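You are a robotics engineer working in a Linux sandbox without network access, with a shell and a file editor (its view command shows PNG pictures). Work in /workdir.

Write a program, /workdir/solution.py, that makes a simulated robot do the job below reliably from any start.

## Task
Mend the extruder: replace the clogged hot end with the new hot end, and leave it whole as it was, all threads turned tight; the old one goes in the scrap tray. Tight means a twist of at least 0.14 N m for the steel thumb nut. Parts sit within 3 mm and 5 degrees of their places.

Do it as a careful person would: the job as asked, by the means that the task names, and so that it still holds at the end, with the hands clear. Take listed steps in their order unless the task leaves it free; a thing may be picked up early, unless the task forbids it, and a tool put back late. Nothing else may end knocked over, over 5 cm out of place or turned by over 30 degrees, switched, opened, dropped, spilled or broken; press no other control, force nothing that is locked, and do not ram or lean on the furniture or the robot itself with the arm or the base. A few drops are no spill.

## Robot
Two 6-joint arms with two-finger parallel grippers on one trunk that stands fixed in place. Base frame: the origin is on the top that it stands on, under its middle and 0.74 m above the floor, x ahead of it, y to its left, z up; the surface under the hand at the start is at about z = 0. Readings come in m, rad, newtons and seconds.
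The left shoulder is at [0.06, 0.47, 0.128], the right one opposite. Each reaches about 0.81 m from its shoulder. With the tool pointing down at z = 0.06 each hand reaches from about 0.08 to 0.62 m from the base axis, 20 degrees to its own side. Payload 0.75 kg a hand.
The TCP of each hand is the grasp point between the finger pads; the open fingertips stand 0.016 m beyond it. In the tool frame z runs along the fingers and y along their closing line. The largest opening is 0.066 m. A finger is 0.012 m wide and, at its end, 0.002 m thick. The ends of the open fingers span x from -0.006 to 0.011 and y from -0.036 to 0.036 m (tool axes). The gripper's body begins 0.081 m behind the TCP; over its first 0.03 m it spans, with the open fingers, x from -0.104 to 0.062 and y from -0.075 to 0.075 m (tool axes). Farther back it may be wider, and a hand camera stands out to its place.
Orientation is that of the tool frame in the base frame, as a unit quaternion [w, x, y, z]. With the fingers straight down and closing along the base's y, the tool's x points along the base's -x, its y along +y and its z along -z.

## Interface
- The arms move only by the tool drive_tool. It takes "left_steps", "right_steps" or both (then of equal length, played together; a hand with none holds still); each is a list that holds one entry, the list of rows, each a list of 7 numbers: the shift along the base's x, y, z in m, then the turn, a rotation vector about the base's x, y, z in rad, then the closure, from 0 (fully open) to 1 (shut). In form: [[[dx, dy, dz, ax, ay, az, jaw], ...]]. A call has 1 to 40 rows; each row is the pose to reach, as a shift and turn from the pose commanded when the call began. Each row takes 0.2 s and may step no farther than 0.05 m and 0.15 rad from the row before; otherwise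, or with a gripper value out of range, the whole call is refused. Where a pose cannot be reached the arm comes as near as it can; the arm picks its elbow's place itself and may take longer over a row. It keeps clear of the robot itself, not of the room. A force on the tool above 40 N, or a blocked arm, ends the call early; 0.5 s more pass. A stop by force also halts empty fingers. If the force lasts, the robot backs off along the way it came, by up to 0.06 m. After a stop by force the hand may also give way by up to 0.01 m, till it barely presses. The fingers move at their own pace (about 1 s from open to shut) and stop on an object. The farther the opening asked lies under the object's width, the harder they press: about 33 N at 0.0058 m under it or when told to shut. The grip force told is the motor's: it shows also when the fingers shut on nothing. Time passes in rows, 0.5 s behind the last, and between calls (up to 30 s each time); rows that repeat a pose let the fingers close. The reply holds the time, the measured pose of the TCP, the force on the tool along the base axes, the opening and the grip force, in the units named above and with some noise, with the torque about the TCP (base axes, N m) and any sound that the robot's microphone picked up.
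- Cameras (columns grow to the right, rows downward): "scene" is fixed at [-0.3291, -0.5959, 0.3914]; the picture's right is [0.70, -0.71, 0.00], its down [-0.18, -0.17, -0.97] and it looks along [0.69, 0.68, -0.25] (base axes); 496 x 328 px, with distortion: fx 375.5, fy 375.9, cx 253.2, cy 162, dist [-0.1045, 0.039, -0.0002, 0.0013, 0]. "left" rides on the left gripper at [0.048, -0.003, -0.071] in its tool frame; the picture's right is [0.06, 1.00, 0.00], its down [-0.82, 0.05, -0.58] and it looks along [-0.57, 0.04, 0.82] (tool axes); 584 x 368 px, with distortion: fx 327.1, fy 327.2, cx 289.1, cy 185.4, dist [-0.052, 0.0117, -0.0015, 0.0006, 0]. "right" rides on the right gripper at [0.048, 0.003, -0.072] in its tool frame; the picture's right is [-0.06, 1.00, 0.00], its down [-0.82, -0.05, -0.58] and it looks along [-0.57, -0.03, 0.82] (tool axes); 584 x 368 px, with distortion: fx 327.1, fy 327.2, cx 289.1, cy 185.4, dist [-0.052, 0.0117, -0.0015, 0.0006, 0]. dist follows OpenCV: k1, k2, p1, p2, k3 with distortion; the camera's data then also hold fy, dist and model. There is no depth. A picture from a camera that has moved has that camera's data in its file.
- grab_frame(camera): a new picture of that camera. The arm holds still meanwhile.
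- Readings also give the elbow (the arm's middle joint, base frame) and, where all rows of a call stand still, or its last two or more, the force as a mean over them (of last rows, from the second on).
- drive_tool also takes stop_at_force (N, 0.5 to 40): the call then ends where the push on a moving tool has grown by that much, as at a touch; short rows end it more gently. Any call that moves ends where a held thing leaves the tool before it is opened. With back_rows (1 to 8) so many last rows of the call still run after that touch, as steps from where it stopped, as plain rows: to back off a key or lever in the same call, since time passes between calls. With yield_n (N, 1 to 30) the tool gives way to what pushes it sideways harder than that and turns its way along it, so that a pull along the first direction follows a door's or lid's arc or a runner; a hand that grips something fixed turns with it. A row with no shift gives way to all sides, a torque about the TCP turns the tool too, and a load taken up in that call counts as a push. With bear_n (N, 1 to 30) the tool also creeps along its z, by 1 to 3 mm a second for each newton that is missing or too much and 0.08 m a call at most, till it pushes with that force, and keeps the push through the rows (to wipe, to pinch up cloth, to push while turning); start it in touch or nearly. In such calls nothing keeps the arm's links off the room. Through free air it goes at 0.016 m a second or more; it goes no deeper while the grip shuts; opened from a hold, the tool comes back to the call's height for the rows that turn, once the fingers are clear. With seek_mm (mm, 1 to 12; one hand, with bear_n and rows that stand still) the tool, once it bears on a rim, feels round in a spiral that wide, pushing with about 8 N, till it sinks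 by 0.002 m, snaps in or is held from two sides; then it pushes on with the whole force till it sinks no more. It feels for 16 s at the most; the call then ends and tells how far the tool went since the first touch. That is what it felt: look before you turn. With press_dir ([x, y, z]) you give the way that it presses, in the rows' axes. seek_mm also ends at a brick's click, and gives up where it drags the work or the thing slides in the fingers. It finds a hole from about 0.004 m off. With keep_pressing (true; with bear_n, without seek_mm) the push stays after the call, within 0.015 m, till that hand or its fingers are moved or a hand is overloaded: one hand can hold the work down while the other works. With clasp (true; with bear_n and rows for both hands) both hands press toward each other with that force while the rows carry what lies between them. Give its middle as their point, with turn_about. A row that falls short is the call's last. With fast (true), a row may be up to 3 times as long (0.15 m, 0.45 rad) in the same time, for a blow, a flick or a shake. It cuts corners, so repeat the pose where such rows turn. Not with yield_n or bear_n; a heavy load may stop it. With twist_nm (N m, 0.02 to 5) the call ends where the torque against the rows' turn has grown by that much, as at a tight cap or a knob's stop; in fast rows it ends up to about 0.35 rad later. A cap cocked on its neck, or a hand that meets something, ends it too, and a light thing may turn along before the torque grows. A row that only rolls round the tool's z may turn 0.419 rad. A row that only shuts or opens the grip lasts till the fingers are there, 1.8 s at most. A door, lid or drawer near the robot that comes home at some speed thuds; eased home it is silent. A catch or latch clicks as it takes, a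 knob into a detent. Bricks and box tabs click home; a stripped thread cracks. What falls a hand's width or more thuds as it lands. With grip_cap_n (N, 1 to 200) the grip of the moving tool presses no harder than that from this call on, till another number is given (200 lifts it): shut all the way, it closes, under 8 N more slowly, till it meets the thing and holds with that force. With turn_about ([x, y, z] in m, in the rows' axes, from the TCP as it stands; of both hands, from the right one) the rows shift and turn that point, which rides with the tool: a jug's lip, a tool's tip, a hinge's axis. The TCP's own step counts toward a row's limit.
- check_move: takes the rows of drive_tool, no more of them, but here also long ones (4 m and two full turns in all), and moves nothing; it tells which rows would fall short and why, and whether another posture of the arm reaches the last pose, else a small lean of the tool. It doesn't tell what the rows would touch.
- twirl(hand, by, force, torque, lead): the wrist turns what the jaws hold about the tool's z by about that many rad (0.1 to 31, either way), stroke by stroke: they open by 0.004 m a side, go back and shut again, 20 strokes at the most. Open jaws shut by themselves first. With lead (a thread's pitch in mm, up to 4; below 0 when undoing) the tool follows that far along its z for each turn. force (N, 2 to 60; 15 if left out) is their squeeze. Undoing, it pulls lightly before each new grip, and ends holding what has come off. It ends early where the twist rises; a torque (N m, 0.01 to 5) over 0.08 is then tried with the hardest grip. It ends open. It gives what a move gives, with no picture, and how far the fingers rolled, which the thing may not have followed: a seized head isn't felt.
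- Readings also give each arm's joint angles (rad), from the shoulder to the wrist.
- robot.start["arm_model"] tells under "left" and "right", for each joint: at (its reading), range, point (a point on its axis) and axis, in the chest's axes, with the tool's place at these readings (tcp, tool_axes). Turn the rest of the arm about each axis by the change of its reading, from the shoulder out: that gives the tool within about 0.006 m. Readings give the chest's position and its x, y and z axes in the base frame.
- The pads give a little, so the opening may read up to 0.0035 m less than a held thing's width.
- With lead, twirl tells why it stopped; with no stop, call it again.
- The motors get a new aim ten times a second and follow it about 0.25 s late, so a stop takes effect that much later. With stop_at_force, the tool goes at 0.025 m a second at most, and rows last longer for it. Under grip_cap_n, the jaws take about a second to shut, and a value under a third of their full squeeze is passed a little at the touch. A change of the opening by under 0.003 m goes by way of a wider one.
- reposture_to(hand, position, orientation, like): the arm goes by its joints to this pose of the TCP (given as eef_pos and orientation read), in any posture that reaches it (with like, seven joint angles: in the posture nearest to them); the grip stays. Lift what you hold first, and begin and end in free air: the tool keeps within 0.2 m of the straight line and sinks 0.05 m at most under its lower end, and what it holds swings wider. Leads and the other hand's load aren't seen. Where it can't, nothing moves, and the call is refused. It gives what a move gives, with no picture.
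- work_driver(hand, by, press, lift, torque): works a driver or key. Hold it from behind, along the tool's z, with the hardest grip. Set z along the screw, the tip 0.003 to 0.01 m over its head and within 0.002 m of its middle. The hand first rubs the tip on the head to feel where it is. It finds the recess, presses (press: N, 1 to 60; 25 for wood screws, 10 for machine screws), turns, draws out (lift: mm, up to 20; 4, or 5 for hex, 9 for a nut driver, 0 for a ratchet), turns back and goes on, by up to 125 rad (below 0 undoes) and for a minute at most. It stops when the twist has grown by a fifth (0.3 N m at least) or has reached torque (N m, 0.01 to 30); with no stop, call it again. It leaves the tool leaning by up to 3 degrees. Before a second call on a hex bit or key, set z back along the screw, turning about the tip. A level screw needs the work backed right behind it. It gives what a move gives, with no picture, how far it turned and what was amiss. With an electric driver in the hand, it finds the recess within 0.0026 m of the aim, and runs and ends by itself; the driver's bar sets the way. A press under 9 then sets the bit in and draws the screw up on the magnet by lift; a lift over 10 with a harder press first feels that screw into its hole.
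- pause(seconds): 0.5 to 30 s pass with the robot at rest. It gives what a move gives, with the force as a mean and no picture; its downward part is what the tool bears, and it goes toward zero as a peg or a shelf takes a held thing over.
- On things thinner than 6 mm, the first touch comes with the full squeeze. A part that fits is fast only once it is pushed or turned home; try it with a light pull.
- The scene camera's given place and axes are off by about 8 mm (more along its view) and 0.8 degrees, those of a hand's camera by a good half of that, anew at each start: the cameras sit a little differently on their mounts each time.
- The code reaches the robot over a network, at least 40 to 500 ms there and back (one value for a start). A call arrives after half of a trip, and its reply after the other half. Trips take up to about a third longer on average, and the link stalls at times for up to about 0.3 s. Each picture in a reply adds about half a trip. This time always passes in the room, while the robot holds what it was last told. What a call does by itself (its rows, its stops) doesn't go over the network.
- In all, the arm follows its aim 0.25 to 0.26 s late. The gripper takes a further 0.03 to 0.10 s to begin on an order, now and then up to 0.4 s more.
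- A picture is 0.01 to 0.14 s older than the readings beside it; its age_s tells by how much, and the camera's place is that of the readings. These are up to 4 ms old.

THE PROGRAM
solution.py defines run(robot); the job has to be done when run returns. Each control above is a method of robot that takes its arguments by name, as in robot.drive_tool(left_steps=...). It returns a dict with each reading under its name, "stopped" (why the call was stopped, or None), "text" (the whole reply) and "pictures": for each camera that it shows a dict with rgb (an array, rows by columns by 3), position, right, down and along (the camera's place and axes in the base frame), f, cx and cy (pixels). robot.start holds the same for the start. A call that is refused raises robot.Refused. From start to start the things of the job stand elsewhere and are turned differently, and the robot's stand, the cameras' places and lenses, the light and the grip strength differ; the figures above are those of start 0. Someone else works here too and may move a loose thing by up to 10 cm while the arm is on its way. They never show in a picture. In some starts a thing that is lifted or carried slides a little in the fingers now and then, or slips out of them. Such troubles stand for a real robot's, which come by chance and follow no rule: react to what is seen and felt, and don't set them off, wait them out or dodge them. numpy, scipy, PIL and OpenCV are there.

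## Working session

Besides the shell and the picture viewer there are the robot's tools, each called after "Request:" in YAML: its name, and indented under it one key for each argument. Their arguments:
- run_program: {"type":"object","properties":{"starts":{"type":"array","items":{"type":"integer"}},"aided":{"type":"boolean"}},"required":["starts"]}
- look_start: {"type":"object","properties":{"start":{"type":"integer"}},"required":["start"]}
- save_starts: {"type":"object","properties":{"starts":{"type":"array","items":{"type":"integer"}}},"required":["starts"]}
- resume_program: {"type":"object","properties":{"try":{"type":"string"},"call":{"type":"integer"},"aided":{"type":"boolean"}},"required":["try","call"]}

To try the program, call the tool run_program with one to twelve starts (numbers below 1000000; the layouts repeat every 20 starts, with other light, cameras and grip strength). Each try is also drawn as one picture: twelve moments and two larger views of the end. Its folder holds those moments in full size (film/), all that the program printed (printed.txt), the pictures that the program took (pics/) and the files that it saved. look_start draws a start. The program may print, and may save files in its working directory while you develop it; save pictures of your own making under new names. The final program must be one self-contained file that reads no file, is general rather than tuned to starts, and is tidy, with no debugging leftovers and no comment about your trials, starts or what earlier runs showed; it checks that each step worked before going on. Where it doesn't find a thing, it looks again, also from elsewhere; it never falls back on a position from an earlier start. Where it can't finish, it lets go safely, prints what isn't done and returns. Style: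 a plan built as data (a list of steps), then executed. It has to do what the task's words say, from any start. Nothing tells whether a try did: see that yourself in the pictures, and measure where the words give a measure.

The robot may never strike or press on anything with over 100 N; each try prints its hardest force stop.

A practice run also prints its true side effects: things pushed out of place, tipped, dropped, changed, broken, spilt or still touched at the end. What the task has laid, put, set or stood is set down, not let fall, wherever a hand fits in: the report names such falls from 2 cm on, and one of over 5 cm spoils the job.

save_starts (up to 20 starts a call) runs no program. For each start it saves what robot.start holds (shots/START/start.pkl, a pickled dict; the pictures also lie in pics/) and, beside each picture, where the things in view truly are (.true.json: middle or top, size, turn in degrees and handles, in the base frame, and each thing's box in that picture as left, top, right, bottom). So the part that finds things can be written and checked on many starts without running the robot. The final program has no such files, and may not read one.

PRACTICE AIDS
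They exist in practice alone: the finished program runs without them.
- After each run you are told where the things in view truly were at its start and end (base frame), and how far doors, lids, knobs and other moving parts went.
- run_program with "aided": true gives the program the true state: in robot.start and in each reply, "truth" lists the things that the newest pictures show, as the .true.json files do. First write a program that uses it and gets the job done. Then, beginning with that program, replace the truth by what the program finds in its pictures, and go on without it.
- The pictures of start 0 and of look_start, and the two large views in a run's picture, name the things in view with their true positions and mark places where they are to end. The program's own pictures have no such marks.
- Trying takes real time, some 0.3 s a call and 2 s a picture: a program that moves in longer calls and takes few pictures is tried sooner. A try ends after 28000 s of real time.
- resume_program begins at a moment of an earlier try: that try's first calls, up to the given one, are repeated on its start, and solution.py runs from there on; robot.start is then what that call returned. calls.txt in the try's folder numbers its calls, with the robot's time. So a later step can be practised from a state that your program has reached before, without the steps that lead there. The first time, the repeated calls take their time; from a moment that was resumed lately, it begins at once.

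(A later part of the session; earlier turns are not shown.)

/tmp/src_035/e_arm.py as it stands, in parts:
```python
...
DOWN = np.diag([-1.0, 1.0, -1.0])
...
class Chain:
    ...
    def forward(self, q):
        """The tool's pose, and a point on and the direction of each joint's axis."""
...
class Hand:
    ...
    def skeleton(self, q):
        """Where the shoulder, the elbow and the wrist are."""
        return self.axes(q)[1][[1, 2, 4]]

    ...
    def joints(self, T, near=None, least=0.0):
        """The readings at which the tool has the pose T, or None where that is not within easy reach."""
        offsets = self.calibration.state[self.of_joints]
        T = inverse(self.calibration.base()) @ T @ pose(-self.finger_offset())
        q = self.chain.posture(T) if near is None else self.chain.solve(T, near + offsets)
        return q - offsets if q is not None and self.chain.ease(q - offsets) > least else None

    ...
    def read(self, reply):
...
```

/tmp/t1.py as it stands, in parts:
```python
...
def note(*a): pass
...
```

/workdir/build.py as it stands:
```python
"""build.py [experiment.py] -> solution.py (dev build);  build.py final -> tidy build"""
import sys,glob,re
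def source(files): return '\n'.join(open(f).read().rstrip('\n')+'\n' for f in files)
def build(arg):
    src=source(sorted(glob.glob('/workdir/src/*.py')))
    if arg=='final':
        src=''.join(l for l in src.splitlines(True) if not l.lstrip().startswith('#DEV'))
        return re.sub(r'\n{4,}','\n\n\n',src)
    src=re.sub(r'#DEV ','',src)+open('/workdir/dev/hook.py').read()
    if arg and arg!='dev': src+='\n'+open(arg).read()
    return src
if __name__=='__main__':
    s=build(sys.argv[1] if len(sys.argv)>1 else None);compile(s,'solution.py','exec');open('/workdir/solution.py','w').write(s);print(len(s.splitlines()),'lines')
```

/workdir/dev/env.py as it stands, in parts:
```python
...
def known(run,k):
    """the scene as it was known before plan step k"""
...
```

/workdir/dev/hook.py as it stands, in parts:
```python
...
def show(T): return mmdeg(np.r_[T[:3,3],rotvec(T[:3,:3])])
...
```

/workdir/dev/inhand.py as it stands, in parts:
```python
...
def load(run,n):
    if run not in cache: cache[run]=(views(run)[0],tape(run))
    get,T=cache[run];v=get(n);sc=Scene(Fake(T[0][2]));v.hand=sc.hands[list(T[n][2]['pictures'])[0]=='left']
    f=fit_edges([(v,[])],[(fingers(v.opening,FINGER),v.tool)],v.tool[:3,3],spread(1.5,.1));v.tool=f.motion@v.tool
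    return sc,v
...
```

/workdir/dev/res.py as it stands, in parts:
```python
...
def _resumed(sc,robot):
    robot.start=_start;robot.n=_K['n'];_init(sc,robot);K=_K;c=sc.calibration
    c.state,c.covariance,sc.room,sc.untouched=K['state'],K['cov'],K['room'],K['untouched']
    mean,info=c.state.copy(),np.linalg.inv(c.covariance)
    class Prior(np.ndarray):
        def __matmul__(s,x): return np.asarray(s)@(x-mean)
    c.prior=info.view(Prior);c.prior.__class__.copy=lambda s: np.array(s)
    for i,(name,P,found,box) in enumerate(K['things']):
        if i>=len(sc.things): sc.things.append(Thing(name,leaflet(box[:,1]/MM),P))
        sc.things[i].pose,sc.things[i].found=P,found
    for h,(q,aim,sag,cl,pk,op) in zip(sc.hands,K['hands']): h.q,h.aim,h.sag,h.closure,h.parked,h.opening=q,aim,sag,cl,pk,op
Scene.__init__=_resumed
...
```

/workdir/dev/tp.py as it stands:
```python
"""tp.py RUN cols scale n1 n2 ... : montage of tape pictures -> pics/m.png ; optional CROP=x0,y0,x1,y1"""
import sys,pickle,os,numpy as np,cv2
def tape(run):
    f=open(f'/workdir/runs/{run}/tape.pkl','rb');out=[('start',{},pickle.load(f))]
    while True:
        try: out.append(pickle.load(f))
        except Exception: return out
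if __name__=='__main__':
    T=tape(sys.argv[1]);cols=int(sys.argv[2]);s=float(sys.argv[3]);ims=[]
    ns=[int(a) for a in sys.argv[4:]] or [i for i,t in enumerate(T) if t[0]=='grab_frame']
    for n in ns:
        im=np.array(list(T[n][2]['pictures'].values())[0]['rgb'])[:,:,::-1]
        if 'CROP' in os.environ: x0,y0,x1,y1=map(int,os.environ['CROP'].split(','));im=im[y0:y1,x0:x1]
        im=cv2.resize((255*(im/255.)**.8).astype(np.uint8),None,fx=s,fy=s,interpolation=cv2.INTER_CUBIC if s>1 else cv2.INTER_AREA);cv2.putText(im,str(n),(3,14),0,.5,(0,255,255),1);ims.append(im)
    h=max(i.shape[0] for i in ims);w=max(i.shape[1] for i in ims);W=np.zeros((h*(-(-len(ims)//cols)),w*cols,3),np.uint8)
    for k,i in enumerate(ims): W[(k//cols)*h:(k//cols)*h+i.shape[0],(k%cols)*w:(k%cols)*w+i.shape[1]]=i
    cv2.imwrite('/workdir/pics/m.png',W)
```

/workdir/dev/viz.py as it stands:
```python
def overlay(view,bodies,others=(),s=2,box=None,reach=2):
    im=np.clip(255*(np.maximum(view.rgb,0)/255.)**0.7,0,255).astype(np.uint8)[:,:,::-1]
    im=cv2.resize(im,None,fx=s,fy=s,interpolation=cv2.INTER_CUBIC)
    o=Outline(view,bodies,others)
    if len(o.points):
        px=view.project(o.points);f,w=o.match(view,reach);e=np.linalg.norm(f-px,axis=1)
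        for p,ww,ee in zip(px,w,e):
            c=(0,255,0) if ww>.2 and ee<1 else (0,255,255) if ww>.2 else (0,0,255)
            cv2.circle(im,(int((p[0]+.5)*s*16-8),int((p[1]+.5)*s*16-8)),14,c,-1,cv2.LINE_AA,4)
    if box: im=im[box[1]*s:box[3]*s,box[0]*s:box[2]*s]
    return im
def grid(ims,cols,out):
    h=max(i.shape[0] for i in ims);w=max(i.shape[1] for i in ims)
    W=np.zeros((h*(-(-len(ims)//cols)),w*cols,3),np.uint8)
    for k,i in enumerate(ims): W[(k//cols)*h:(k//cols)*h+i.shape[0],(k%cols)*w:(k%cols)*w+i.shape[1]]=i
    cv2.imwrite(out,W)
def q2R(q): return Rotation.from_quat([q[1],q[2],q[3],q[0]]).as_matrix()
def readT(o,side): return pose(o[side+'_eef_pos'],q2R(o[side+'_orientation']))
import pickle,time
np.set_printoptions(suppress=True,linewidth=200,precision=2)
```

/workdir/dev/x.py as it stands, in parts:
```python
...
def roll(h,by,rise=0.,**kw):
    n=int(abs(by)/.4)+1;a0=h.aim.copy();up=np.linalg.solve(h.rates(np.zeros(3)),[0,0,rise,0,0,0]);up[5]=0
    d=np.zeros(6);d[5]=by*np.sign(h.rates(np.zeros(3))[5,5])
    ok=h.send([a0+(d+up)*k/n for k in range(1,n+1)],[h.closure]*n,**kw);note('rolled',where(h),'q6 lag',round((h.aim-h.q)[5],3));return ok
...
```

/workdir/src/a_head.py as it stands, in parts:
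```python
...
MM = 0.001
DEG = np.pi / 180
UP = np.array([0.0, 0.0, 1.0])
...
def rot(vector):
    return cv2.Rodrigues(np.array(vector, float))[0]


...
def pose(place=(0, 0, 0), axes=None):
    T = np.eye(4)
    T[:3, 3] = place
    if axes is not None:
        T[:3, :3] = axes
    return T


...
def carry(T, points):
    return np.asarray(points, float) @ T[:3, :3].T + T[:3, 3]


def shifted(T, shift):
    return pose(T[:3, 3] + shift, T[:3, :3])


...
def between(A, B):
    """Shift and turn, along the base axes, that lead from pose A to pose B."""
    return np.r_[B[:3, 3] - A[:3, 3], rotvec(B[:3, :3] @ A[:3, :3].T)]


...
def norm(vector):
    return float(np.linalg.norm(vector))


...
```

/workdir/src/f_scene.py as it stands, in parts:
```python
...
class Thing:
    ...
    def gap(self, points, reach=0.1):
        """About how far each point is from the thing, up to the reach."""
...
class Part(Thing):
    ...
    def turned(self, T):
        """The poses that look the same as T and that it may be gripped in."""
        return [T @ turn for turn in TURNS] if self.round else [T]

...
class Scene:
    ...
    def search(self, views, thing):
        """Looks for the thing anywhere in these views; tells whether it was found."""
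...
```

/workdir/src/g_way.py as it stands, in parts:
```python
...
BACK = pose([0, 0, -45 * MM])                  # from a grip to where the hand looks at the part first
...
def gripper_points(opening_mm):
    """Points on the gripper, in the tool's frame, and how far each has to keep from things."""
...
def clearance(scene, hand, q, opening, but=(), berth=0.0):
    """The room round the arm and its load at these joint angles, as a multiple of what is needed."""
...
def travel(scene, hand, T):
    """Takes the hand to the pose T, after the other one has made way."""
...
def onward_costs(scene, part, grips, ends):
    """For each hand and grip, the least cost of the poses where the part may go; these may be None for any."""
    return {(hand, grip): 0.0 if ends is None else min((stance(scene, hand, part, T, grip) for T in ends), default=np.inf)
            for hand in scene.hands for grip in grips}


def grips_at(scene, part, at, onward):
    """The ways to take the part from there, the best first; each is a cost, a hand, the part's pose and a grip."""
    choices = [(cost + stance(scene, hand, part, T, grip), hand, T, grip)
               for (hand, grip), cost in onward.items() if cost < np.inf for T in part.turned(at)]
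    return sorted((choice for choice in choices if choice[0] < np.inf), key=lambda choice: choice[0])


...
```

View /workdir/pics/m.png

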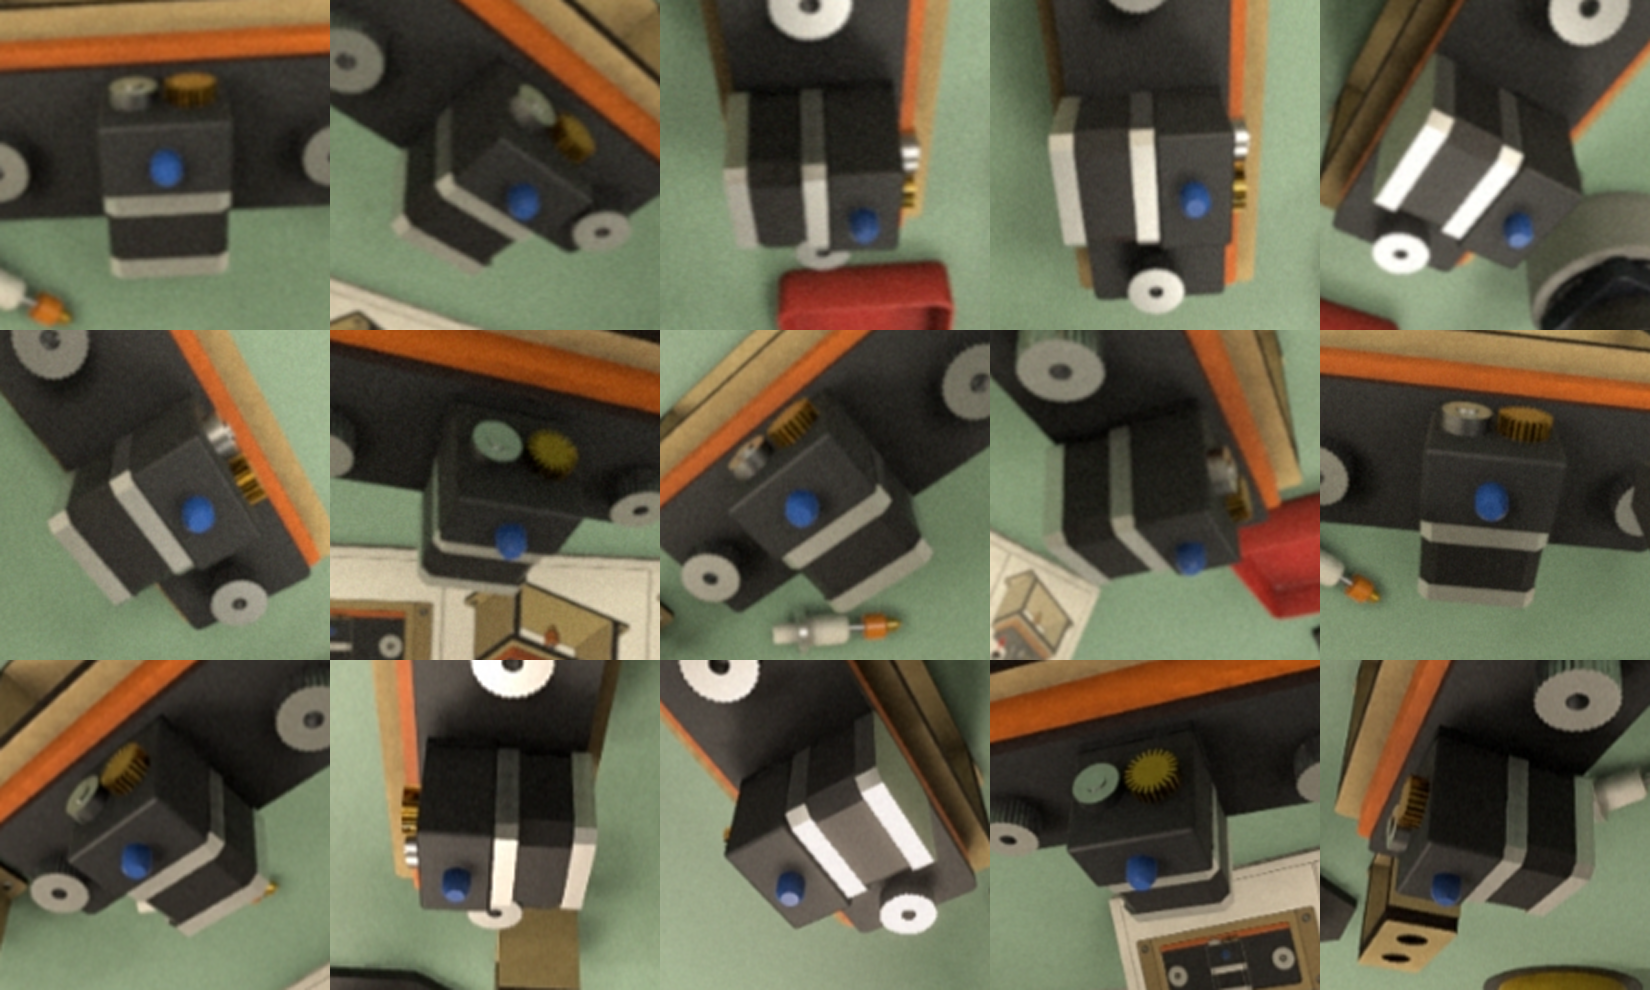

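```bash
cd /workdir && cat > dev/drops.py <<'E'
"""my own rough models, let fall along a typical carry: which attitudes do they come to rest in?"""
import mujoco,numpy as np,collections,sys
from scipy.spatial.transform import Rotation as R
def box(x,y,z,d=1200): 
    c=[(a+b)/2000 for a,b in(x,y,z)];s=[(b-a)/2000 for a,b in(x,y,z)]
    return '<geom type="box" pos="%g %g %g" size="%g %g %g" density="%g"/>'%(*c,*s,d)
def cyl(r,z,at=(0,0),d=1200): return '<geom type="cylinder" pos="%g %g %g" size="%g %g" density="%g"/>'%(at[0]/1e3,at[1]/1e3,(z[0]+z[1])/2e3,r/1e3,(z[1]-z[0])/2e3,d)
def holed(x,z,hx):
    return ''.join([box(x,(-49.4,49.4),z),box(x,(54.6,64),z),box(x,(-64,-54.6),z)]+[box(xx,yy,z) for xx in((x[0],hx-2.6),(hx+2.6,x[1])) for yy in((49.4,54.6),(-54.6,-49.4))])
PARTS={'plate':(holed((-27,27),(0,12),4),(-2,0,80)),
 'motor':(holed((-24,26),(0,6),2)+box((-20,0),(-17,17),(6,42))+box((0,27),(-17.5,17.5),(7,41.7),3500)+cyl(3.9,(42,49.5),(-10,0))+box((-26,-20),(-13,13),(20,32)),(0,0,92)),
 'nut':(cyl(9.85,(0,12),d=7800),(2,-52,98))}
for name,(g,seat) in PARTS.items():
    fixed=box((-38,34),(-72,72),(0,80))+box((-38,34),(-88,88),(0,4))+cyl(2,(80,107.5),(2,52))+cyl(2,(80,107.5),(2,-52))+box((8,52),(-265,-175),(0,80))
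    if name!='plate': fixed+=box((-29,25),(-64,64),(80,92))
    if name=='nut': fixed+=box((-24,26),(-64,64),(92,98))+box((-20,27),(-17,17),(98,134))
    m=mujoco.MjModel.from_xml_string(f'<mujoco><option timestep="0.001" cone="elliptic"/><default><geom friction="0.6 0.005 0.0005" condim="6" solref="0.006 0.8"/></default><worldbody><geom type="plane" size="2 2 .1"/>{fixed}<body><freejoint/>{g}</body></worldbody></mujoco>')
    rng=np.random.default_rng(0);C=collections.Counter()
    for k in range(300):
        d=mujoco.MjData(m);a=rng.uniform(np.pi*.9,np.pi*1.9);L=rng.uniform(.15,.35);s=rng.uniform(0,1);u=np.array([np.cos(a),np.sin(a),0])
        d.qpos[:3]=np.array(seat)/1e3+u*L*s+[0,0,rng.uniform(.04,.08)];d.qvel[:3]=u*.1
        d.qpos[3:]=np.roll(R.from_euler('zxy',[s*rng.uniform(-2,2),*rng.normal(0,.03,2)]).as_quat(),1);d.qvel[3:]=rng.normal(0,.7,3)
        mujoco.mj_step(m,d,2500)
        up=R.from_quat(np.roll(d.qpos[3:],-1)).as_matrix()[2];high=d.xipos[1][2]>.07
        tilt=np.degrees(np.arccos(up[2]))
        C[('high ' if high else '')+('upright' if tilt<4 else 'flipped' if tilt>176 else 'tilt %d toward %s'%(round(tilt/15)*15,'xy'[int(abs(up[1])>abs(up[0]))]+('' if abs(up[1])>abs(up[0]) else '+-'[int(up[0]>0)])))]+=1
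    print(name,C.most_common())
E
OMP_NUM_THREADS=1 timeout 500 python dev/drops.py
```

```text
plate [('upright', 157), ('flipped', 57), ('tilt 45 toward y', 15), ('high upright', 12), ('high tilt 15 toward y', 11), ('high tilt 45 toward x-', 9), ('tilt 60 toward y', 8), ('high tilt 45 toward x+', 5), ('tilt 60 toward x-', 4), ('tilt 45 toward x-', 3), ('tilt 90 toward x+', 3), ('tilt 90 toward x-', 3), ('high tilt 30 toward x-', 3), ('tilt 45 toward x+', 2), ('high tilt 60 toward x+', 2), ('tilt 180 toward x-', 2), ('tilt 75 toward y', 2), ('tilt 135 toward y', 1), ('tilt 120 toward y', 1)]
motor [('upright', 157), ('tilt 150 toward y', 41), ('tilt 90 toward x+', 33), ('tilt 165 toward x+', 23), ('tilt 90 toward x-', 12), ('tilt 45 toward y', 7), ('high tilt 15 toward y', 6), ('tilt 135 toward y', 5), ('tilt 60 toward y', 4), ('high upright', 3), ('high tilt 30 toward x-', 2), ('tilt 0 toward x+', 1), ('high tilt 0 toward y', 1), ('tilt 15 toward x+', 1), ('tilt 120 toward x-', 1), ('tilt 75 toward x+', 1), ('flipped', 1), ('tilt 120 toward x+', 1)]
nut [('upright', 254), ('flipped', 18), ('high upright', 10), ('tilt 90 toward y', 9), ('tilt 90 toward x+', 3), ('tilt 90 toward x-', 3), ('tilt 15 toward y', 2), ('high tilt 90 toward x+', 1)]
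```

```bash
cd /workdir && OMP_NUM_THREADS=1 python - <<'E'
exec(open('dev/env.py').read())
sc=known('036_start67',9);T=sc.tape;h=sc.hands[0]
h.read(T[336][2]);q=h.q;print(q,show(h.tool()),h.skeleton(q)/MM)
pts,mar=gripper_points(22);P=carry(h.tool(),pts)
for t in sc.things:
    g=t.gap(P);i=g.argmin()
    if g[i]<.06: print(t.name,round(g[i]/MM,1),(pts[i]/MM).round(),(P[i]/MM).round())
s,e,w=h.skeleton(q);u=e-s;a=np.clip((P-s)@u/(u@u),0,1);g=np.linalg.norm(P-s-a[:,None]*u,axis=1);i=g.argmin();print('upper',g[i]/MM,pts[i]/MM,a[i])
part=sc.parts['new hot end'];print(show(part.pose))
onward=onward_costs(sc,part,part.grips,part.turned(part.seat))
for nm,on in(('final',onward),('spare',onward_costs(sc,part,part.spare_grips,None))):
  for c,hh,P_,g in grips_at(sc,part,part.pose,on)[:14]:
    tool=P_@g.pose;P=carry(tool,pts);qq=hh.joints(tool);s,e,w=hh.skeleton(qq);u=e-s;a=np.clip((P-s)@u/(u@u),0,1)
    print(nm,round(c,2),hh.side,show(tool),'foot',round(sc.own[1].gap(P).min()/MM),'upper',round(np.linalg.norm(P-s-a[:,None]*u,axis=1).min()/MM),qq.round(2))
E
grep -E "best grip|out of reach" runs/036_start67/log.txt | tail -22 | cut -c1-250 | grep -o -E "best grip.*|would meet[^;]*; short by [0-9.]* m"
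```

```text
[ 1.42 -0.15  2.61 -0.43  1.16  1.54] [ -44.92 -266.49   34.32  -13.4   157.45  -40.17] [[-138.51 -379.19  127.9 ]
 [-136.66 -366.83  433.49]
 [-108.82 -178.26  201.78]]
rack 34.5 [-53.  23. -94.] [ -27. -193.  115.]
clamp plate 29.1 [ 27.  41. -40.] [ -87. -219.   41.]
new hot end 5.4 [ 6. 11. 13.] [ -47. -264.   17.]
foot of an arm 12.3 [ 11. -19.   0.] [ -54. -286.   41.]
upper 90.18348372889612 [ 27. -76. -81.] 0.0271919909832021
[ -27.7  -274.28   13.52    1.91  -82.89    2.07]
final -0.85 right [ -42.67 -269.26   25.31  -15.24  156.26  -40.17] foot 10 upper 89 [ 1.43 -0.12  2.63 -0.46  1.11  1.56]
spare -0.27 right [ -37.33 -271.42   27.13   -6.88  178.12  -23.2 ] foot 12 upper 95 [ 1.01 -0.27  2.63 -0.17  1.    1.07]
spare -0.17 right [ -37.47 -269.84   26.6    -8.25  176.02  -34.69] foot 14 upper 104 [ 1.09 -0.17  2.58 -0.22  1.08  1.16]
spare 0.38 right [ -37.63 -268.35   25.87   -9.59  173.17  -46.  ] foot 16 upper 112 [ 1.15 -0.06  2.52 -0.26  1.16  1.22]
spare 0.62 right [ -37.22 -273.06   27.45   -5.47  179.47  -11.6 ] foot 9 upper 88 [ 0.92 -0.37  2.69 -0.1   0.92  0.94]
spare 0.87 right [ -17.62 -269.06   23.86  -12.8   156.71  -29.6 ] foot 20 upper 94 [ 1.3  -0.21  2.68 -0.55  0.98  1.54]
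spare 1.29 right [ -42.24 -267.34   25.27  -18.73  151.43  -49.33] foot 12 upper 98 [ 1.48 -0.01  2.58 -0.48  1.19  1.58]
spare 1.63 right [ -47.64 -269.22   23.81  141.3    17.47   25.9 ] foot 11 upper 94 [ 1.51 -0.01  2.59 -0.47  1.18 -1.54]
spare 2.13 right [ -42.06 -268.7    26.17  -15.79  154.37  -39.54] foot 10 upper 87 [ 1.46 -0.12  2.64 -0.48  1.11  1.6 ]
best grip new hot end right [ -42.38 -270.58   27.05  -13.24  157.37  -40.79]
would meet the robot's body; short by 0.005 m
best grip new hot end right [ -42.31 -270.86   26.85  -13.29  157.09  -40.7 ]
would meet the robot's body; short by 0.004 m
best grip new hot end right [ -42.42 -270.46   26.74  -13.23  156.8   -40.61]
would meet the robot's body; short by 0.004 m
best grip new hot end right [ -42.41 -270.69   27.    -13.38  156.77  -40.42]
would meet the robot's body; short by 0.004 m
best grip new hot end right [ -42.64 -270.8    26.95  -13.36  156.57  -40.28]
would meet the robot's body; short by 0.005 m
best grip new hot end right [ -42.28 -270.95   26.8   -13.41  156.36  -40.19]
best grip new hot end right [ -42.34 -270.76   26.84  -12.28  156.19  -40.64]
would meet the robot's body; short by 0.005 m
best grip new hot end right [ -42.53 -270.99   26.53  -12.12  155.65  -40.59]
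would meet the robot's body; short by 0.007 m
```

```bash
cd /workdir && cat > /tmp/x1.py <<'E'
def probe(scene):
    h=scene.hands[0];part=scene.parts['new hot end']
    final=onward_costs(scene,part,part.grips,part.turned(part.seat))
    ch=grips_at(scene,part,part.pose,final)+grips_at(scene,part,part.pose,onward_costs(scene,part,part.spare_grips,None))
    c,_,P,g=ch[0];travel(scene,h,P@g.pose@BACK)
    def ask(T):
        q=h.joints(T)
        if q is None: return 'no joints'
        o=h.robot.check_move(right_steps=[[[*map(float,between(h.commanded,h.chain.forward(q+h.sag)[0])),0.68]]])
        return o
    o=ask(P@g.pose);print(o.keys(),o['text'][:600])
    print(ask(P@g.pose@BACK)['text'][:400])
    for c,_,P,g in ch: note('PROBE',round(c,2),show(P@g.pose),(g.pose[:3,3]/MM).round(),ask(P@g.pose)['text'][:200])
    for g in part.spare_grips:
        if g.cost>=1.0 and abs(g.pose[1,3])<.003:
            for P in part.turned(part.pose):
                T=P@g.pose
                if T[2,2]<-.93 and h.joints(T) is not None: note('HEAT',show(T),round(clearance(scene,h,h.joints(T),g.opening,[part]),2),ask(T)['text'][:120])
PLAN=[('probe',probe)]
E
python dev/res.py 036_start67 9 /tmp/x1.py
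```

```text
resume 036_start67 at call 325
```

Request:
resume_program:
  try: "036_start67"
  call: 325

```text
start 67: the program ran to its end; ended at 898 s after 22 calls; force stops 0; side effects: none; picture: runs/037_start67/film.png
truly, at the start (base frame, m): new hot end middle [0.194, -0.366, 0.014], turned -88.0 degrees; clamp plate middle [0.198, -0.09, 0.086], turned -90.0 degrees; motor unit middle [0.2, -0.09, 0.117], turned -90.0 degrees; steel thumb nut middle [0.202, -0.038, 0.104], turned -90.0 degrees; steel thumb nut middle [0.202, -0.142, 0.104], turned -90.0 degrees; scrap top [0.133, 0.088, 0.004], turned -81.0 degrees; extruder leaflet middle [0.41, -0.179, 0.133], turned -91.0 degrees; yellow filament spool middle [0.5, -0.59, 0.03], turned -65.0 degrees; purple wire reel middle [0.53, 0.75, 0.015], turned 10.0 degrees
truly, at the end (base frame, m): new hot end middle [0.194, -0.366, 0.014], turned -88.0 degrees; clamp plate middle [0.043, -0.246, 0.006], turned -59.0 degrees; motor unit middle [-0.121, -0.168, 0.025], turned -30.0 degrees; steel thumb nut middle [0.079, -0.126, 0.006], turned -155.0 degrees; clogged hot end middle [0.152, 0.098, 0.015], turned 157.0 degrees; scrap top [0.133, 0.088, 0.004], turned -81.0 degrees; scrap tray middle [0.133, 0.088, 0.018], turned -81.0 degrees; extruder leaflet middle [0.41, -0.179, 0.133], turned -91.0 degrees
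trouble 326 probe row 1 steps farther than a row can; nothing moved
  BUG Refused
trouble 327 get_clear row 1 steps farther than a row can; nothing moved
  BUG Refused
trouble 328 get_clear row 1 steps farther than a row can; nothing moved
  BUG Refused
trouble 329 probe row 1 steps farther than a row can; nothing moved
  BUG Refused
trouble 330 get_clear row 1 steps farther than a row can; nothing moved
  BUG Refused
trouble 331 get_clear row 1 steps farther than a row can; nothing moved
  BUG Refused
trouble 332 probe row 1 steps farther than a row can; nothing moved
  BUG Refused
trouble 333 get_clear row 1 steps farther than a row can; nothing moved
  BUG Refused
trouble 334 get_clear row 1 steps farther than a row can; nothing moved
  BUG Refused
trouble 335 probe row 1 steps farther than a row can; nothing moved
  BUG Refused
trouble 336 get_clear row 1 steps farther than a row can; nothing moved
  BUG Refused
trouble 337 get_clear row 1 steps farther than a row can; nothing moved
  BUG Refused
trouble 338 probe row 1 steps farther than a row can; nothing moved
  BUG Refused
trouble 339 get_clear row 1 steps farther than a row can; nothing moved
  BUG Refused
trouble 340 get_clear row 1 steps farther than a row can; nothing moved
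  BUG Refused
trouble 341 probe row 1 steps farther than a row can; nothing moved
  BUG Refused
trouble 342 get_clear row 1 steps farther than a row can; nothing moved
  BUG Refused
trouble 343 get_clear row 1 steps farther than a row can; nothing moved
  BUG Refused
trouble 344 probe row 1 steps farther than a row can; nothing moved
  BUG Refused
trouble 345 get_clear row 1 steps farther than a row can; nothing moved
  BUG Refused
trouble 346 get_clear row 1 steps farther than a row can; nothing moved
  BUG Refused
trouble 347 park row 1 steps farther than a row can; nothing moved
  BUG Refused
Stopped, because row 1 steps farther than a row can; nothing moved. Not done: probe.
```

```bash
cd /workdir && sed -i "s/h.q,h.aim,h.sag,h.closure,h.parked,h.opening=q,aim,sag,cl,pk,op$/h.q,h.aim,h.sag,h.closure,h.parked,h.opening=q,aim,sag,cl,pk,op;h.commanded=h.chain.forward(aim+sag)[0]/" dev/res.py && python dev/res.py 036_start67 9 /tmp/x1.py
```

```text
resume 036_start67 at call 325
```

Request:
resume_program:
  try: "036_start67"
  call: 325

```text
start 67: the program ran to its end; ended at 868 s after 45 calls; force stops 0; side effects: none; picture: runs/038_start67/film.png
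truly, at the start (base frame, m): new hot end middle [0.194, -0.366, 0.014], turned -88.0 degrees; clamp plate middle [0.198, -0.09, 0.086], turned -90.0 degrees; motor unit middle [0.2, -0.09, 0.117], turned -90.0 degrees; steel thumb nut middle [0.202, -0.038, 0.104], turned -90.0 degrees; steel thumb nut middle [0.202, -0.142, 0.104], turned -90.0 degrees; scrap top [0.133, 0.088, 0.004], turned -81.0 degrees; extruder leaflet middle [0.41, -0.179, 0.133], turned -91.0 degrees; yellow filament spool middle [0.5, -0.59, 0.03], turned -65.0 degrees; purple wire reel middle [0.53, 0.75, 0.015], turned 10.0 degrees
truly, at the end (base frame, m): new hot end middle [0.194, -0.366, 0.014], turned -88.0 degrees; clamp plate middle [0.043, -0.246, 0.006], turned -59.0 degrees; motor unit middle [-0.121, -0.168, 0.025], turned -30.0 degrees; steel thumb nut middle [0.079, -0.126, 0.006], turned -155.0 degrees; clogged hot end middle [0.152, 0.098, 0.015], turned 157.0 degrees; scrap top [0.133, 0.088, 0.004], turned -81.0 degrees; extruder leaflet middle [0.41, -0.179, 0.133], turned -91.0 degrees; scrap tray middle [0.133, 0.088, 0.018], turned -81.0 degrees; yellow filament spool middle [0.5, -0.59, 0.03], turned -65.0 degrees
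dict_keys(['stopped', 'text', 'right hand would fall short', 'pictures']) right hand would fall short: row 1 (row 1: the arm would meet the robot's body; short by 0.037 m and 0.017 rad; no clear posture reaches the last pose from here; it does with the tool turned by [-0.489, -0.122, -0.14] rad about the base axes)
every row is in reach
The extruder is mended.
```

```bash
cd /workdir && grep -E "^(PROBE|HEAT)" runs/038_start67/log.txt | cut -c1-230
```

```text
PROBE -0.85 [ -42.67 -269.26   25.31  -15.24  156.26  -40.17] [11.  0. 16.] right hand would fall short: row 1 (row 1: the arm would meet the robot's body; short by 0.037 m and 0.017 rad; no clear posture reaches the last pose fro
PROBE -0.27 [ -37.33 -271.42   27.13   -6.88  178.12  -23.2 ] [13.  0. 11.] right hand would fall short: row 1 (row 1: the arm would meet the robot's body; short by 0.039 m and 0.314 rad; no clear posture reaches the last pose fro
PROBE -0.17 [ -37.47 -269.84   26.6    -8.25  176.02  -34.69] [13.  2. 11.] right hand would fall short: row 1 (row 1: the arm would meet the robot's body; short by 0.035 m and 0.227 rad; no clear posture reaches the last pose fro
PROBE 0.38 [ -37.63 -268.35   25.87   -9.59  173.17  -46.  ] [13.  0. 11.] right hand would fall short: row 1 (row 1: the arm would meet the robot's body; short by 0.027 m and 0.175 rad; another posture of the arm reaches the last
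PROBE 0.62 [ -37.22 -273.06   27.45   -5.47  179.47  -11.6 ] [13.  2. 11.] right hand would fall short: row 1 (row 1: the arm would meet the robot's body; short by 0.04 m and 0.401 rad; no clear posture reaches the last pose from 
PROBE 0.87 [ -17.62 -269.06   23.86  -12.8   156.71  -29.6 ] [12.  2. -9.] right hand would fall short: row 1 (row 1: the arm would meet the robot's body; short by 0.037 m and 0.087 rad; no clear posture reaches the last pose from
PROBE 1.29 [ -42.24 -267.34   25.27  -18.73  151.43  -49.33] [12.  2. 16.] right hand would fall short: row 1 (row 1: the arm would meet the robot's body; short by 0.031 m and 0.087 rad; no clear posture reaches the last pose from
PROBE 1.63 [ -47.64 -269.22   23.81  141.3    17.47   25.9 ] [10.  1. 21.] right hand would fall short: row 1 (row 1: the arm would meet the robot's body; short by 0.044 m and 2.88 rad; no clear posture reaches the last pose from 
PROBE 2.13 [ -42.06 -268.7    26.17  -15.79  154.37  -39.54] [12.  0. 16.] right hand would fall short: row 1 (row 1: the arm would meet the robot's body; short by 0.036 m and 0.035 rad; no clear posture reaches the last pose from
HEAT [ -41.58 -274.92   27.82   -3.58  160.06    0.71] -2.91 right hand would fall short: row 1 (row 1: the arm would meet the robot's body; short by 0.041 m and 0.454 rad; no clear
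HEAT [ -47.12 -275.17   25.82 -176.76   -3.96  -31.02] -3.3 right hand would fall short: row 1 (row 1: the arm would meet the robot's body; short by 0.026 m and 1.641 rad; no clear
HEAT [ -33.04 -274.53   25.79    3.6  -159.87    0.56] -0.37 right hand would fall short: row 1 (row 1: the arm would meet the robot's body; short by 0.045 m and 0.663 rad; no clear
HEAT [ -38.57 -274.78   27.82  176.81    3.99  -31.33] -0.36 right hand would fall short: row 1 (row 1: the arm would meet the robot's body; short by 0.031 m and 1.815 rad; no clear
HEAT [ -41.66 -273.29   27.72   -6.69  159.56   -9.45] -1.93 right hand would fall short: row 1 (row 1: the arm would meet the robot's body; short by 0.04 m and 0.332 rad; no clear 
HEAT [ -41.52 -276.55   27.72   -0.46  159.94   10.88] -3.59 right hand would fall short: row 1 (row 1: the arm would meet the robot's body; short by 0.042 m and 0.576 rad; no clear
HEAT [ -47.19 -273.89   25.73  170.53    7.15   30.18] -2.34 right hand would fall short: row 1 (row 1: the arm would meet the robot's body; short by 0.025 m and 1.641 rad; no clear
HEAT [ -47.07 -276.45   25.73 -169.78   -0.49  -29.54] -3.96 right hand would fall short: row 1 (row 1: the arm would meet the robot's body; short by 0.027 m and 1.623 rad; no clear
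HEAT [ -33.12 -273.03   25.7     3.05 -159.7    11.18] -0.27 right hand would fall short: row 1 (row 1: the arm would meet the robot's body; short by 0.041 m and 0.576 rad; no clear
HEAT [ -32.98 -276.04   25.69    4.14 -159.41  -10.04] -0.36 right hand would fall short: row 1 (row 1: the arm would meet the robot's body; short by 0.048 m and 0.75 rad; no clear 
HEAT [ -38.66 -273.11   27.71  169.49    3.24  -29.78] -0.46 right hand would fall short: row 1 (row 1: the arm would meet the robot's body; short by 0.029 m and 1.745 rad; no clear
HEAT [ -38.51 -276.46   27.71 -170.16   -4.42   30.41] -0.8 right hand would fall short: row 1 (row 1: the arm would meet the robot's body; short by 0.032 m and 1.868 rad; no clear
HEAT [  17.89 -272.24   20.71    4.04 -179.86   -0.08] -2.46 every row is in reach
HEAT [  17.69 -268.94   20.28   -6.88  178.12  -23.2 ] -1.81 every row is in reach
HEAT [  17.99 -275.54   20.27    1.12 -178.04  -23.34] -2.82 right hand would fall short: row 1 (row 1: the arm would meet the robot's body; short by 0.048 m and 0.401 rad; another 
HEAT [  12.   -272.51   20.72 -179.9    -4.04    0.15] -2.45 right hand would fall short: row 1 (row 1: the arm would meet the robot's body; short by 0.048 m and 1.623 rad; another 
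HEAT [  11.81 -269.39   20.31  165.05    6.37    0.35] -1.72 right hand would fall short: row 1 (row 1: the arm would meet the robot's body; short by 0.044 m and 1.553 rad; another 
HEAT [  13.44 -272.44   20.97   -3.58  160.06    0.71] -2.88 right hand would fall short: row 1 (row 1: the arm would meet the robot's body; short by 0.053 m and 0.314 rad; another 
HEAT [   7.9  -272.69   18.96 -176.76   -3.96  -31.02] -2.88 right hand would fall short: row 1 (row 1: the arm would meet the robot's body; short by 0.044 m and 1.501 rad; no clear
HEAT [  21.98 -272.06   18.94    3.6  -159.87    0.56] -2.48 every row is in reach
HEAT [  16.45 -272.31   20.96  176.81    3.99  -31.33] -2.44 right hand would fall short: row 1 (row 1: the arm would meet the robot's body; short by 0.053 m and 1.745 rad; another 
HEAT [  17.8  -270.58   20.6    -5.47  179.47  -11.6 ] -1.97 every row is in reach
HEAT [  17.95 -273.91   20.6     2.59 -179.33  -11.74] -2.8 every row is in reach
HEAT [  11.91 -270.94   20.62  172.53    5.26    0.11] -1.96 right hand would fall short: row 1 (row 1: the arm would meet the robot's body; short by 0.047 m and 1.588 rad; another 
HEAT [  12.06 -274.08   20.61 -172.49   -2.49    0.4 ] -2.81 right hand would fall short: row 1 (row 1: the arm would meet the robot's body; short by 0.05 m and 1.641 rad; another p
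HEAT [  13.36 -270.81   20.87   -6.69  159.56   -9.45] -2.25 right hand would fall short: row 1 (row 1: the arm would meet the robot's body; short by 0.034 m and 0.14 rad; another p
HEAT [  13.5  -274.07   20.86   -0.46  159.94   10.88] -2.72 right hand would fall short: row 1 (row 1: the arm would meet the robot's body; short by 0.065 m and 0.471 rad; another 
HEAT [   7.83 -271.41   18.88  170.53    7.15   30.18] -2.24 right hand would fall short: row 1 (row 1: the arm would meet the robot's body; short by 0.042 m and 1.501 rad; no clear
HEAT [   7.95 -273.97   18.88 -169.78   -0.49  -29.54] -2.94 right hand would fall short: row 1 (row 1: the arm would meet the robot's body; short by 0.044 m and 1.501 rad; no clear
HEAT [  21.9  -270.55   18.84    3.05 -159.7    11.18] -2.13 every row is in reach
HEAT [  22.04 -273.56   18.84    4.14 -159.41  -10.04] -2.7 every row is in reach
HEAT [  16.36 -270.63   20.86  169.49    3.24  -29.78] -1.99 right hand would fall short: row 1 (row 1: the arm would meet the robot's body; short by 0.051 m and 1.693 rad; another 
HEAT [  16.51 -273.98   20.85 -170.16   -4.42   30.41] -2.72 right hand would fall short: row 1 (row 1: the arm would meet the robot's body; short by 0.055 m and 1.798 rad; another 
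```

```bash
cd /workdir && ls shots | sort -n | tr '\n' ' '; python - <<'E'
import glob,pickle,numpy as np,re
rows={}
for f in sorted(glob.glob('runs/0[23]*/known04.pkl')):
    s=int(re.search(r'start(\d+)',f).group(1))
    try: K=pickle.load(open(f,'rb'))
    except Exception: continue
    d={n:P for n,P,_,_ in K['things']}
    P=d['new hot end'];rows[s]=(np.round(P[:2,3]*1000),round(np.degrees(np.arctan2(P[1,2],P[0,2]))),np.round(d['tray'][:2,3]*1000))
for s in sorted(rows,key=lambda s:(s%20,s)): print(s%20,s,*rows[s])
E
```

```text
0 1 2 3 4 5 6 7 8 9 10 11 12 13 14 15 16 17 18 19 0 40 [-112. -111.] 86 [-46. 234.]
0 60 [-112. -112.] 85 [-46. 234.]
1 41 [107. -89.] -58 [ 23. 275.]
1 61 [107. -88.] -54 [ 24. 277.]
2 42 [  13. -110.] -1 [  5. 290.]
2 62 [  13. -110.] -1 [  6. 290.]
2 82 [  12. -110.] -2 [  6. 290.]
3 43 [ -31. -113.] 45 [128. 240.]
3 63 [ -32. -112.] 46 [130. 236.]
4 44 [-111.   13.] -27 [-12. 270.]
4 64 [-111.   13.] -27 [-10. 273.]
5 45 [ 88. -25.] -179 [-75. 200.]
5 65 [ 87. -25.] -180 [-74. 200.]
6 46 [-109.   85.] -13 [-53. 280.]
6 66 [-108.   86.] -13 [-52. 283.]
7 47 [ -26. -275.] -177 [-62. 178.]
7 67 [ -28. -274.] -177 [-61. 180.]
8 48 [-131.  -88.] 0 [ 30. 221.]
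8 68 [-130.  -88.] -1 [ 32. 221.]
9 49 [  72. -293.] -87 [-74. 240.]
9 69 [  72. -292.] -86 [-74. 241.]
10 50 [-106.  -28.] -23 [-21. 167.]
10 70 [-105.  -28.] -23 [-22. 166.]
11 51 [ 99. -54.] -140 [-52. 240.]
11 71 [ 99. -54.] -140 [-57. 240.]
12 52 [-108.  -40.] 69 [-36. 197.]
12 72 [-108.  -41.] 69 [-37. 197.]
13 53 [-119.   -8.] -132 [ -1. 219.]
13 73 [-119.   -7.] -132 [ -0. 220.]
14 54 [106. -97.] -129 [-20. 293.]
14 74 [107. -98.] -129 [-21. 293.]
15 55 [ -26. -261.] -66 [ 55. 221.]
15 75 [ -27. -261.] -66 [ 55. 221.]
16 56 [-108.   46.] -48 [130. 259.]
16 76 [-109.   47.] -48 [130. 256.]
17 57 [ 79. -36.] -106 [ 39. 218.]
17 77 [ 79. -35.] -106 [ 40. 217.]
18 58 [ -43. -246.] -118 [ 59. 290.]
18 78 [ -44. -244.] -117 [ 59. 290.]
19 59 [119. -42.] 13 [113. 273.]
19 79 [119. -42.] 13 [114. 273.]
```

```bash
cd /workdir && ls -d runs/*_start47 runs/*_start27 runs/*_start7; for d in runs/*_start47; do echo $d; tail -3 $d/printed.txt | cut -c1-200; grep -v -E "^ *(creep|settle)|^   " $d/log.txt | awk '/put in the new hot end/,/put on the clamp/' | grep -E "best grip|travel|TROUBLE|set down|in hand|out of reach" | cut -c1-200 | head -20; done
```

```text
runs/013_start7
runs/019_start27
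runs/032_start47
runs/032_start47
The extruder is mended.
best grip new hot end right [ -42.97 -267.85   23.22  -24.42  142.15  -56.08] 3
travel right [ -65.51 -242.35   52.67] (29, np.float64(0.128))
in hand new hot end [ 0.77 -0.3   0.59  0.63 -4.88  1.16]
travel right [-22.98  -3.41 171.72] (34, np.float64(0.198))
in hand new hot end [ 0.42 -0.17  1.    0.46 -5.62  0.86]
in hand new hot end [ 0.18 -0.18  1.46  0.41 -5.75  0.8 ]
```

```bash
cd /workdir && cat > /tmp/x2.py <<'E'
def probe(scene):
    import re
    h=scene.hands[0];part=scene.parts['new hot end'];rng=np.random.default_rng(0);foot=scene.own[1].pose[:3,3];out=[]
    S=pose(foot+[.1,.2,.2],DOWN);travel(scene,h,S)
    def row(q,c): return [*map(float,between(h.commanded,h.chain.forward(q+h.sag)[0])),c]
    while len(out)<130:
        az=rng.uniform(-20,110)*DEG;u=np.array([np.cos(az),np.sin(az),0]);z=rng.uniform(.018,.04)
        Rm=rot(rng.uniform(-1.2,1.2)*UP+(np.pi*UP if rng.random()<.4 else 0))@rot(rng.normal(size=3)*[.3,.3,0])@DOWN
        A,B=pose(foot+u*.24+z*UP,Rm),pose(foot+u*.11+z*UP,Rm);qa=h.joints(A)
        if qa is None: continue
        path=[qa]
        for k in range(1,27):
            q=h.joints(pose(A[:3,3]-u*.005*k,Rm),path[-1],-.035)
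            if q is None: break
            path.append(q)
        if len(path)<16: continue
        up=h.joints(shifted(A,.12*UP),qa)
        if up is None: continue
        c=float(rng.choice([.68,0]))
        t=h.robot.check_move(right_steps=[[row(up,c)]+[row(q,c) for q in path]])['text']
        out.append((path,c,t));note('P',t[:160])
    _pk.dump(out,open('probe.pkl','wb'))
PLAN=[('probe',probe)]
E
python dev/res.py 036_start67 9 /tmp/x2.py
```

```text
resume 036_start67 at call 325
```

Request:
resume_program:
  try: "036_start67"
  call: 325

```text
start 67: the program ran to its end; ended at 908 s after 131 calls; force stops 0; side effects: none; picture: runs/039_start67/film.png
truly, at the start (base frame, m): new hot end middle [0.194, -0.366, 0.014], turned -88.0 degrees; clamp plate middle [0.198, -0.09, 0.086], turned -90.0 degrees; motor unit middle [0.2, -0.09, 0.117], turned -90.0 degrees; steel thumb nut middle [0.202, -0.038, 0.104], turned -90.0 degrees; steel thumb nut middle [0.202, -0.142, 0.104], turned -90.0 degrees; scrap top [0.133, 0.088, 0.004], turned -81.0 degrees; extruder leaflet middle [0.41, -0.179, 0.133], turned -91.0 degrees; yellow filament spool middle [0.5, -0.59, 0.03], turned -65.0 degrees; purple wire reel middle [0.53, 0.75, 0.015], turned 10.0 degrees
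truly, at the end (base frame, m): new hot end middle [0.194, -0.366, 0.014], turned -88.0 degrees; clamp plate middle [0.043, -0.246, 0.006], turned -59.0 degrees; motor unit middle [-0.121, -0.168, 0.025], turned -30.0 degrees; steel thumb nut middle [0.079, -0.126, 0.006], turned -155.0 degrees; clogged hot end middle [0.152, 0.098, 0.015], turned 157.0 degrees; scrap top [0.133, 0.088, 0.004], turned -81.0 degrees; extruder leaflet middle [0.41, -0.179, 0.133], turned -91.0 degrees; scrap tray middle [0.133, 0.088, 0.018], turned -81.0 degrees
The extruder is mended.
```

```bash
cd /workdir; grep -E "^P " runs/039_start67/log.txt | cut -c1-170 | head -8
```

```text
P right hand would fall short: row 17, 18, 19, 20, 21, 22, 23, 24, 25, 26, 27, 28 (row 17: the arm would meet the robot's body; short by 0.004 m and 0.0 rad; no c
P right hand would fall short: row 25, 26, 27, 28 (row 25: the arm would meet the robot's body; short by 0.006 m and 0.0 rad; no clear posture reaches the last po
P right hand would fall short: row 1, 2, 3, 4, 5, 6, 7, 8, 9, 10, 11, 12, 13, 14, 15, 16, 17, 18, 19, 20, 21, 22, 23, 24, 25, 26, 27, 28 (row 1: joint 6 at its en
P right hand would fall short: row 21, 22, 23, 24, 25, 26, 27, 28 (row 21: the arm would meet the robot's body; short by 0.008 m and 0.0 rad; no clear posture rea
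P right hand would fall short: row 17, 18, 19, 20, 21, 22, 23, 24, 25, 26, 27, 28 (row 17: the arm would meet the robot's body; short by 0.004 m and 0.0 rad; no c
P right hand would fall short: row 1, 2, 3, 4, 5, 6, 7, 8, 9, 10, 11, 12, 13, 14, 15, 16, 17, 18, 19, 20, 21, 22, 23, 24, 25, 26, 27, 28 (row 1: joint 6 at its en
P right hand would fall short: row 1, 2, 3, 4, 5, 6, 7, 8, 9, 10, 11, 12, 13, 14, 15, 16, 17, 18, 19, 20, 21, 22, 23, 24, 25, 26, 27, 28 (row 1: joint 6 at its en
P right hand would fall short: row 12, 13, 14, 15, 16, 17, 18, 19, 20, 21, 22, 23, 24, 25, 26, 27, 28 (row 12: the arm would meet the robot's body; short by 0.007
```

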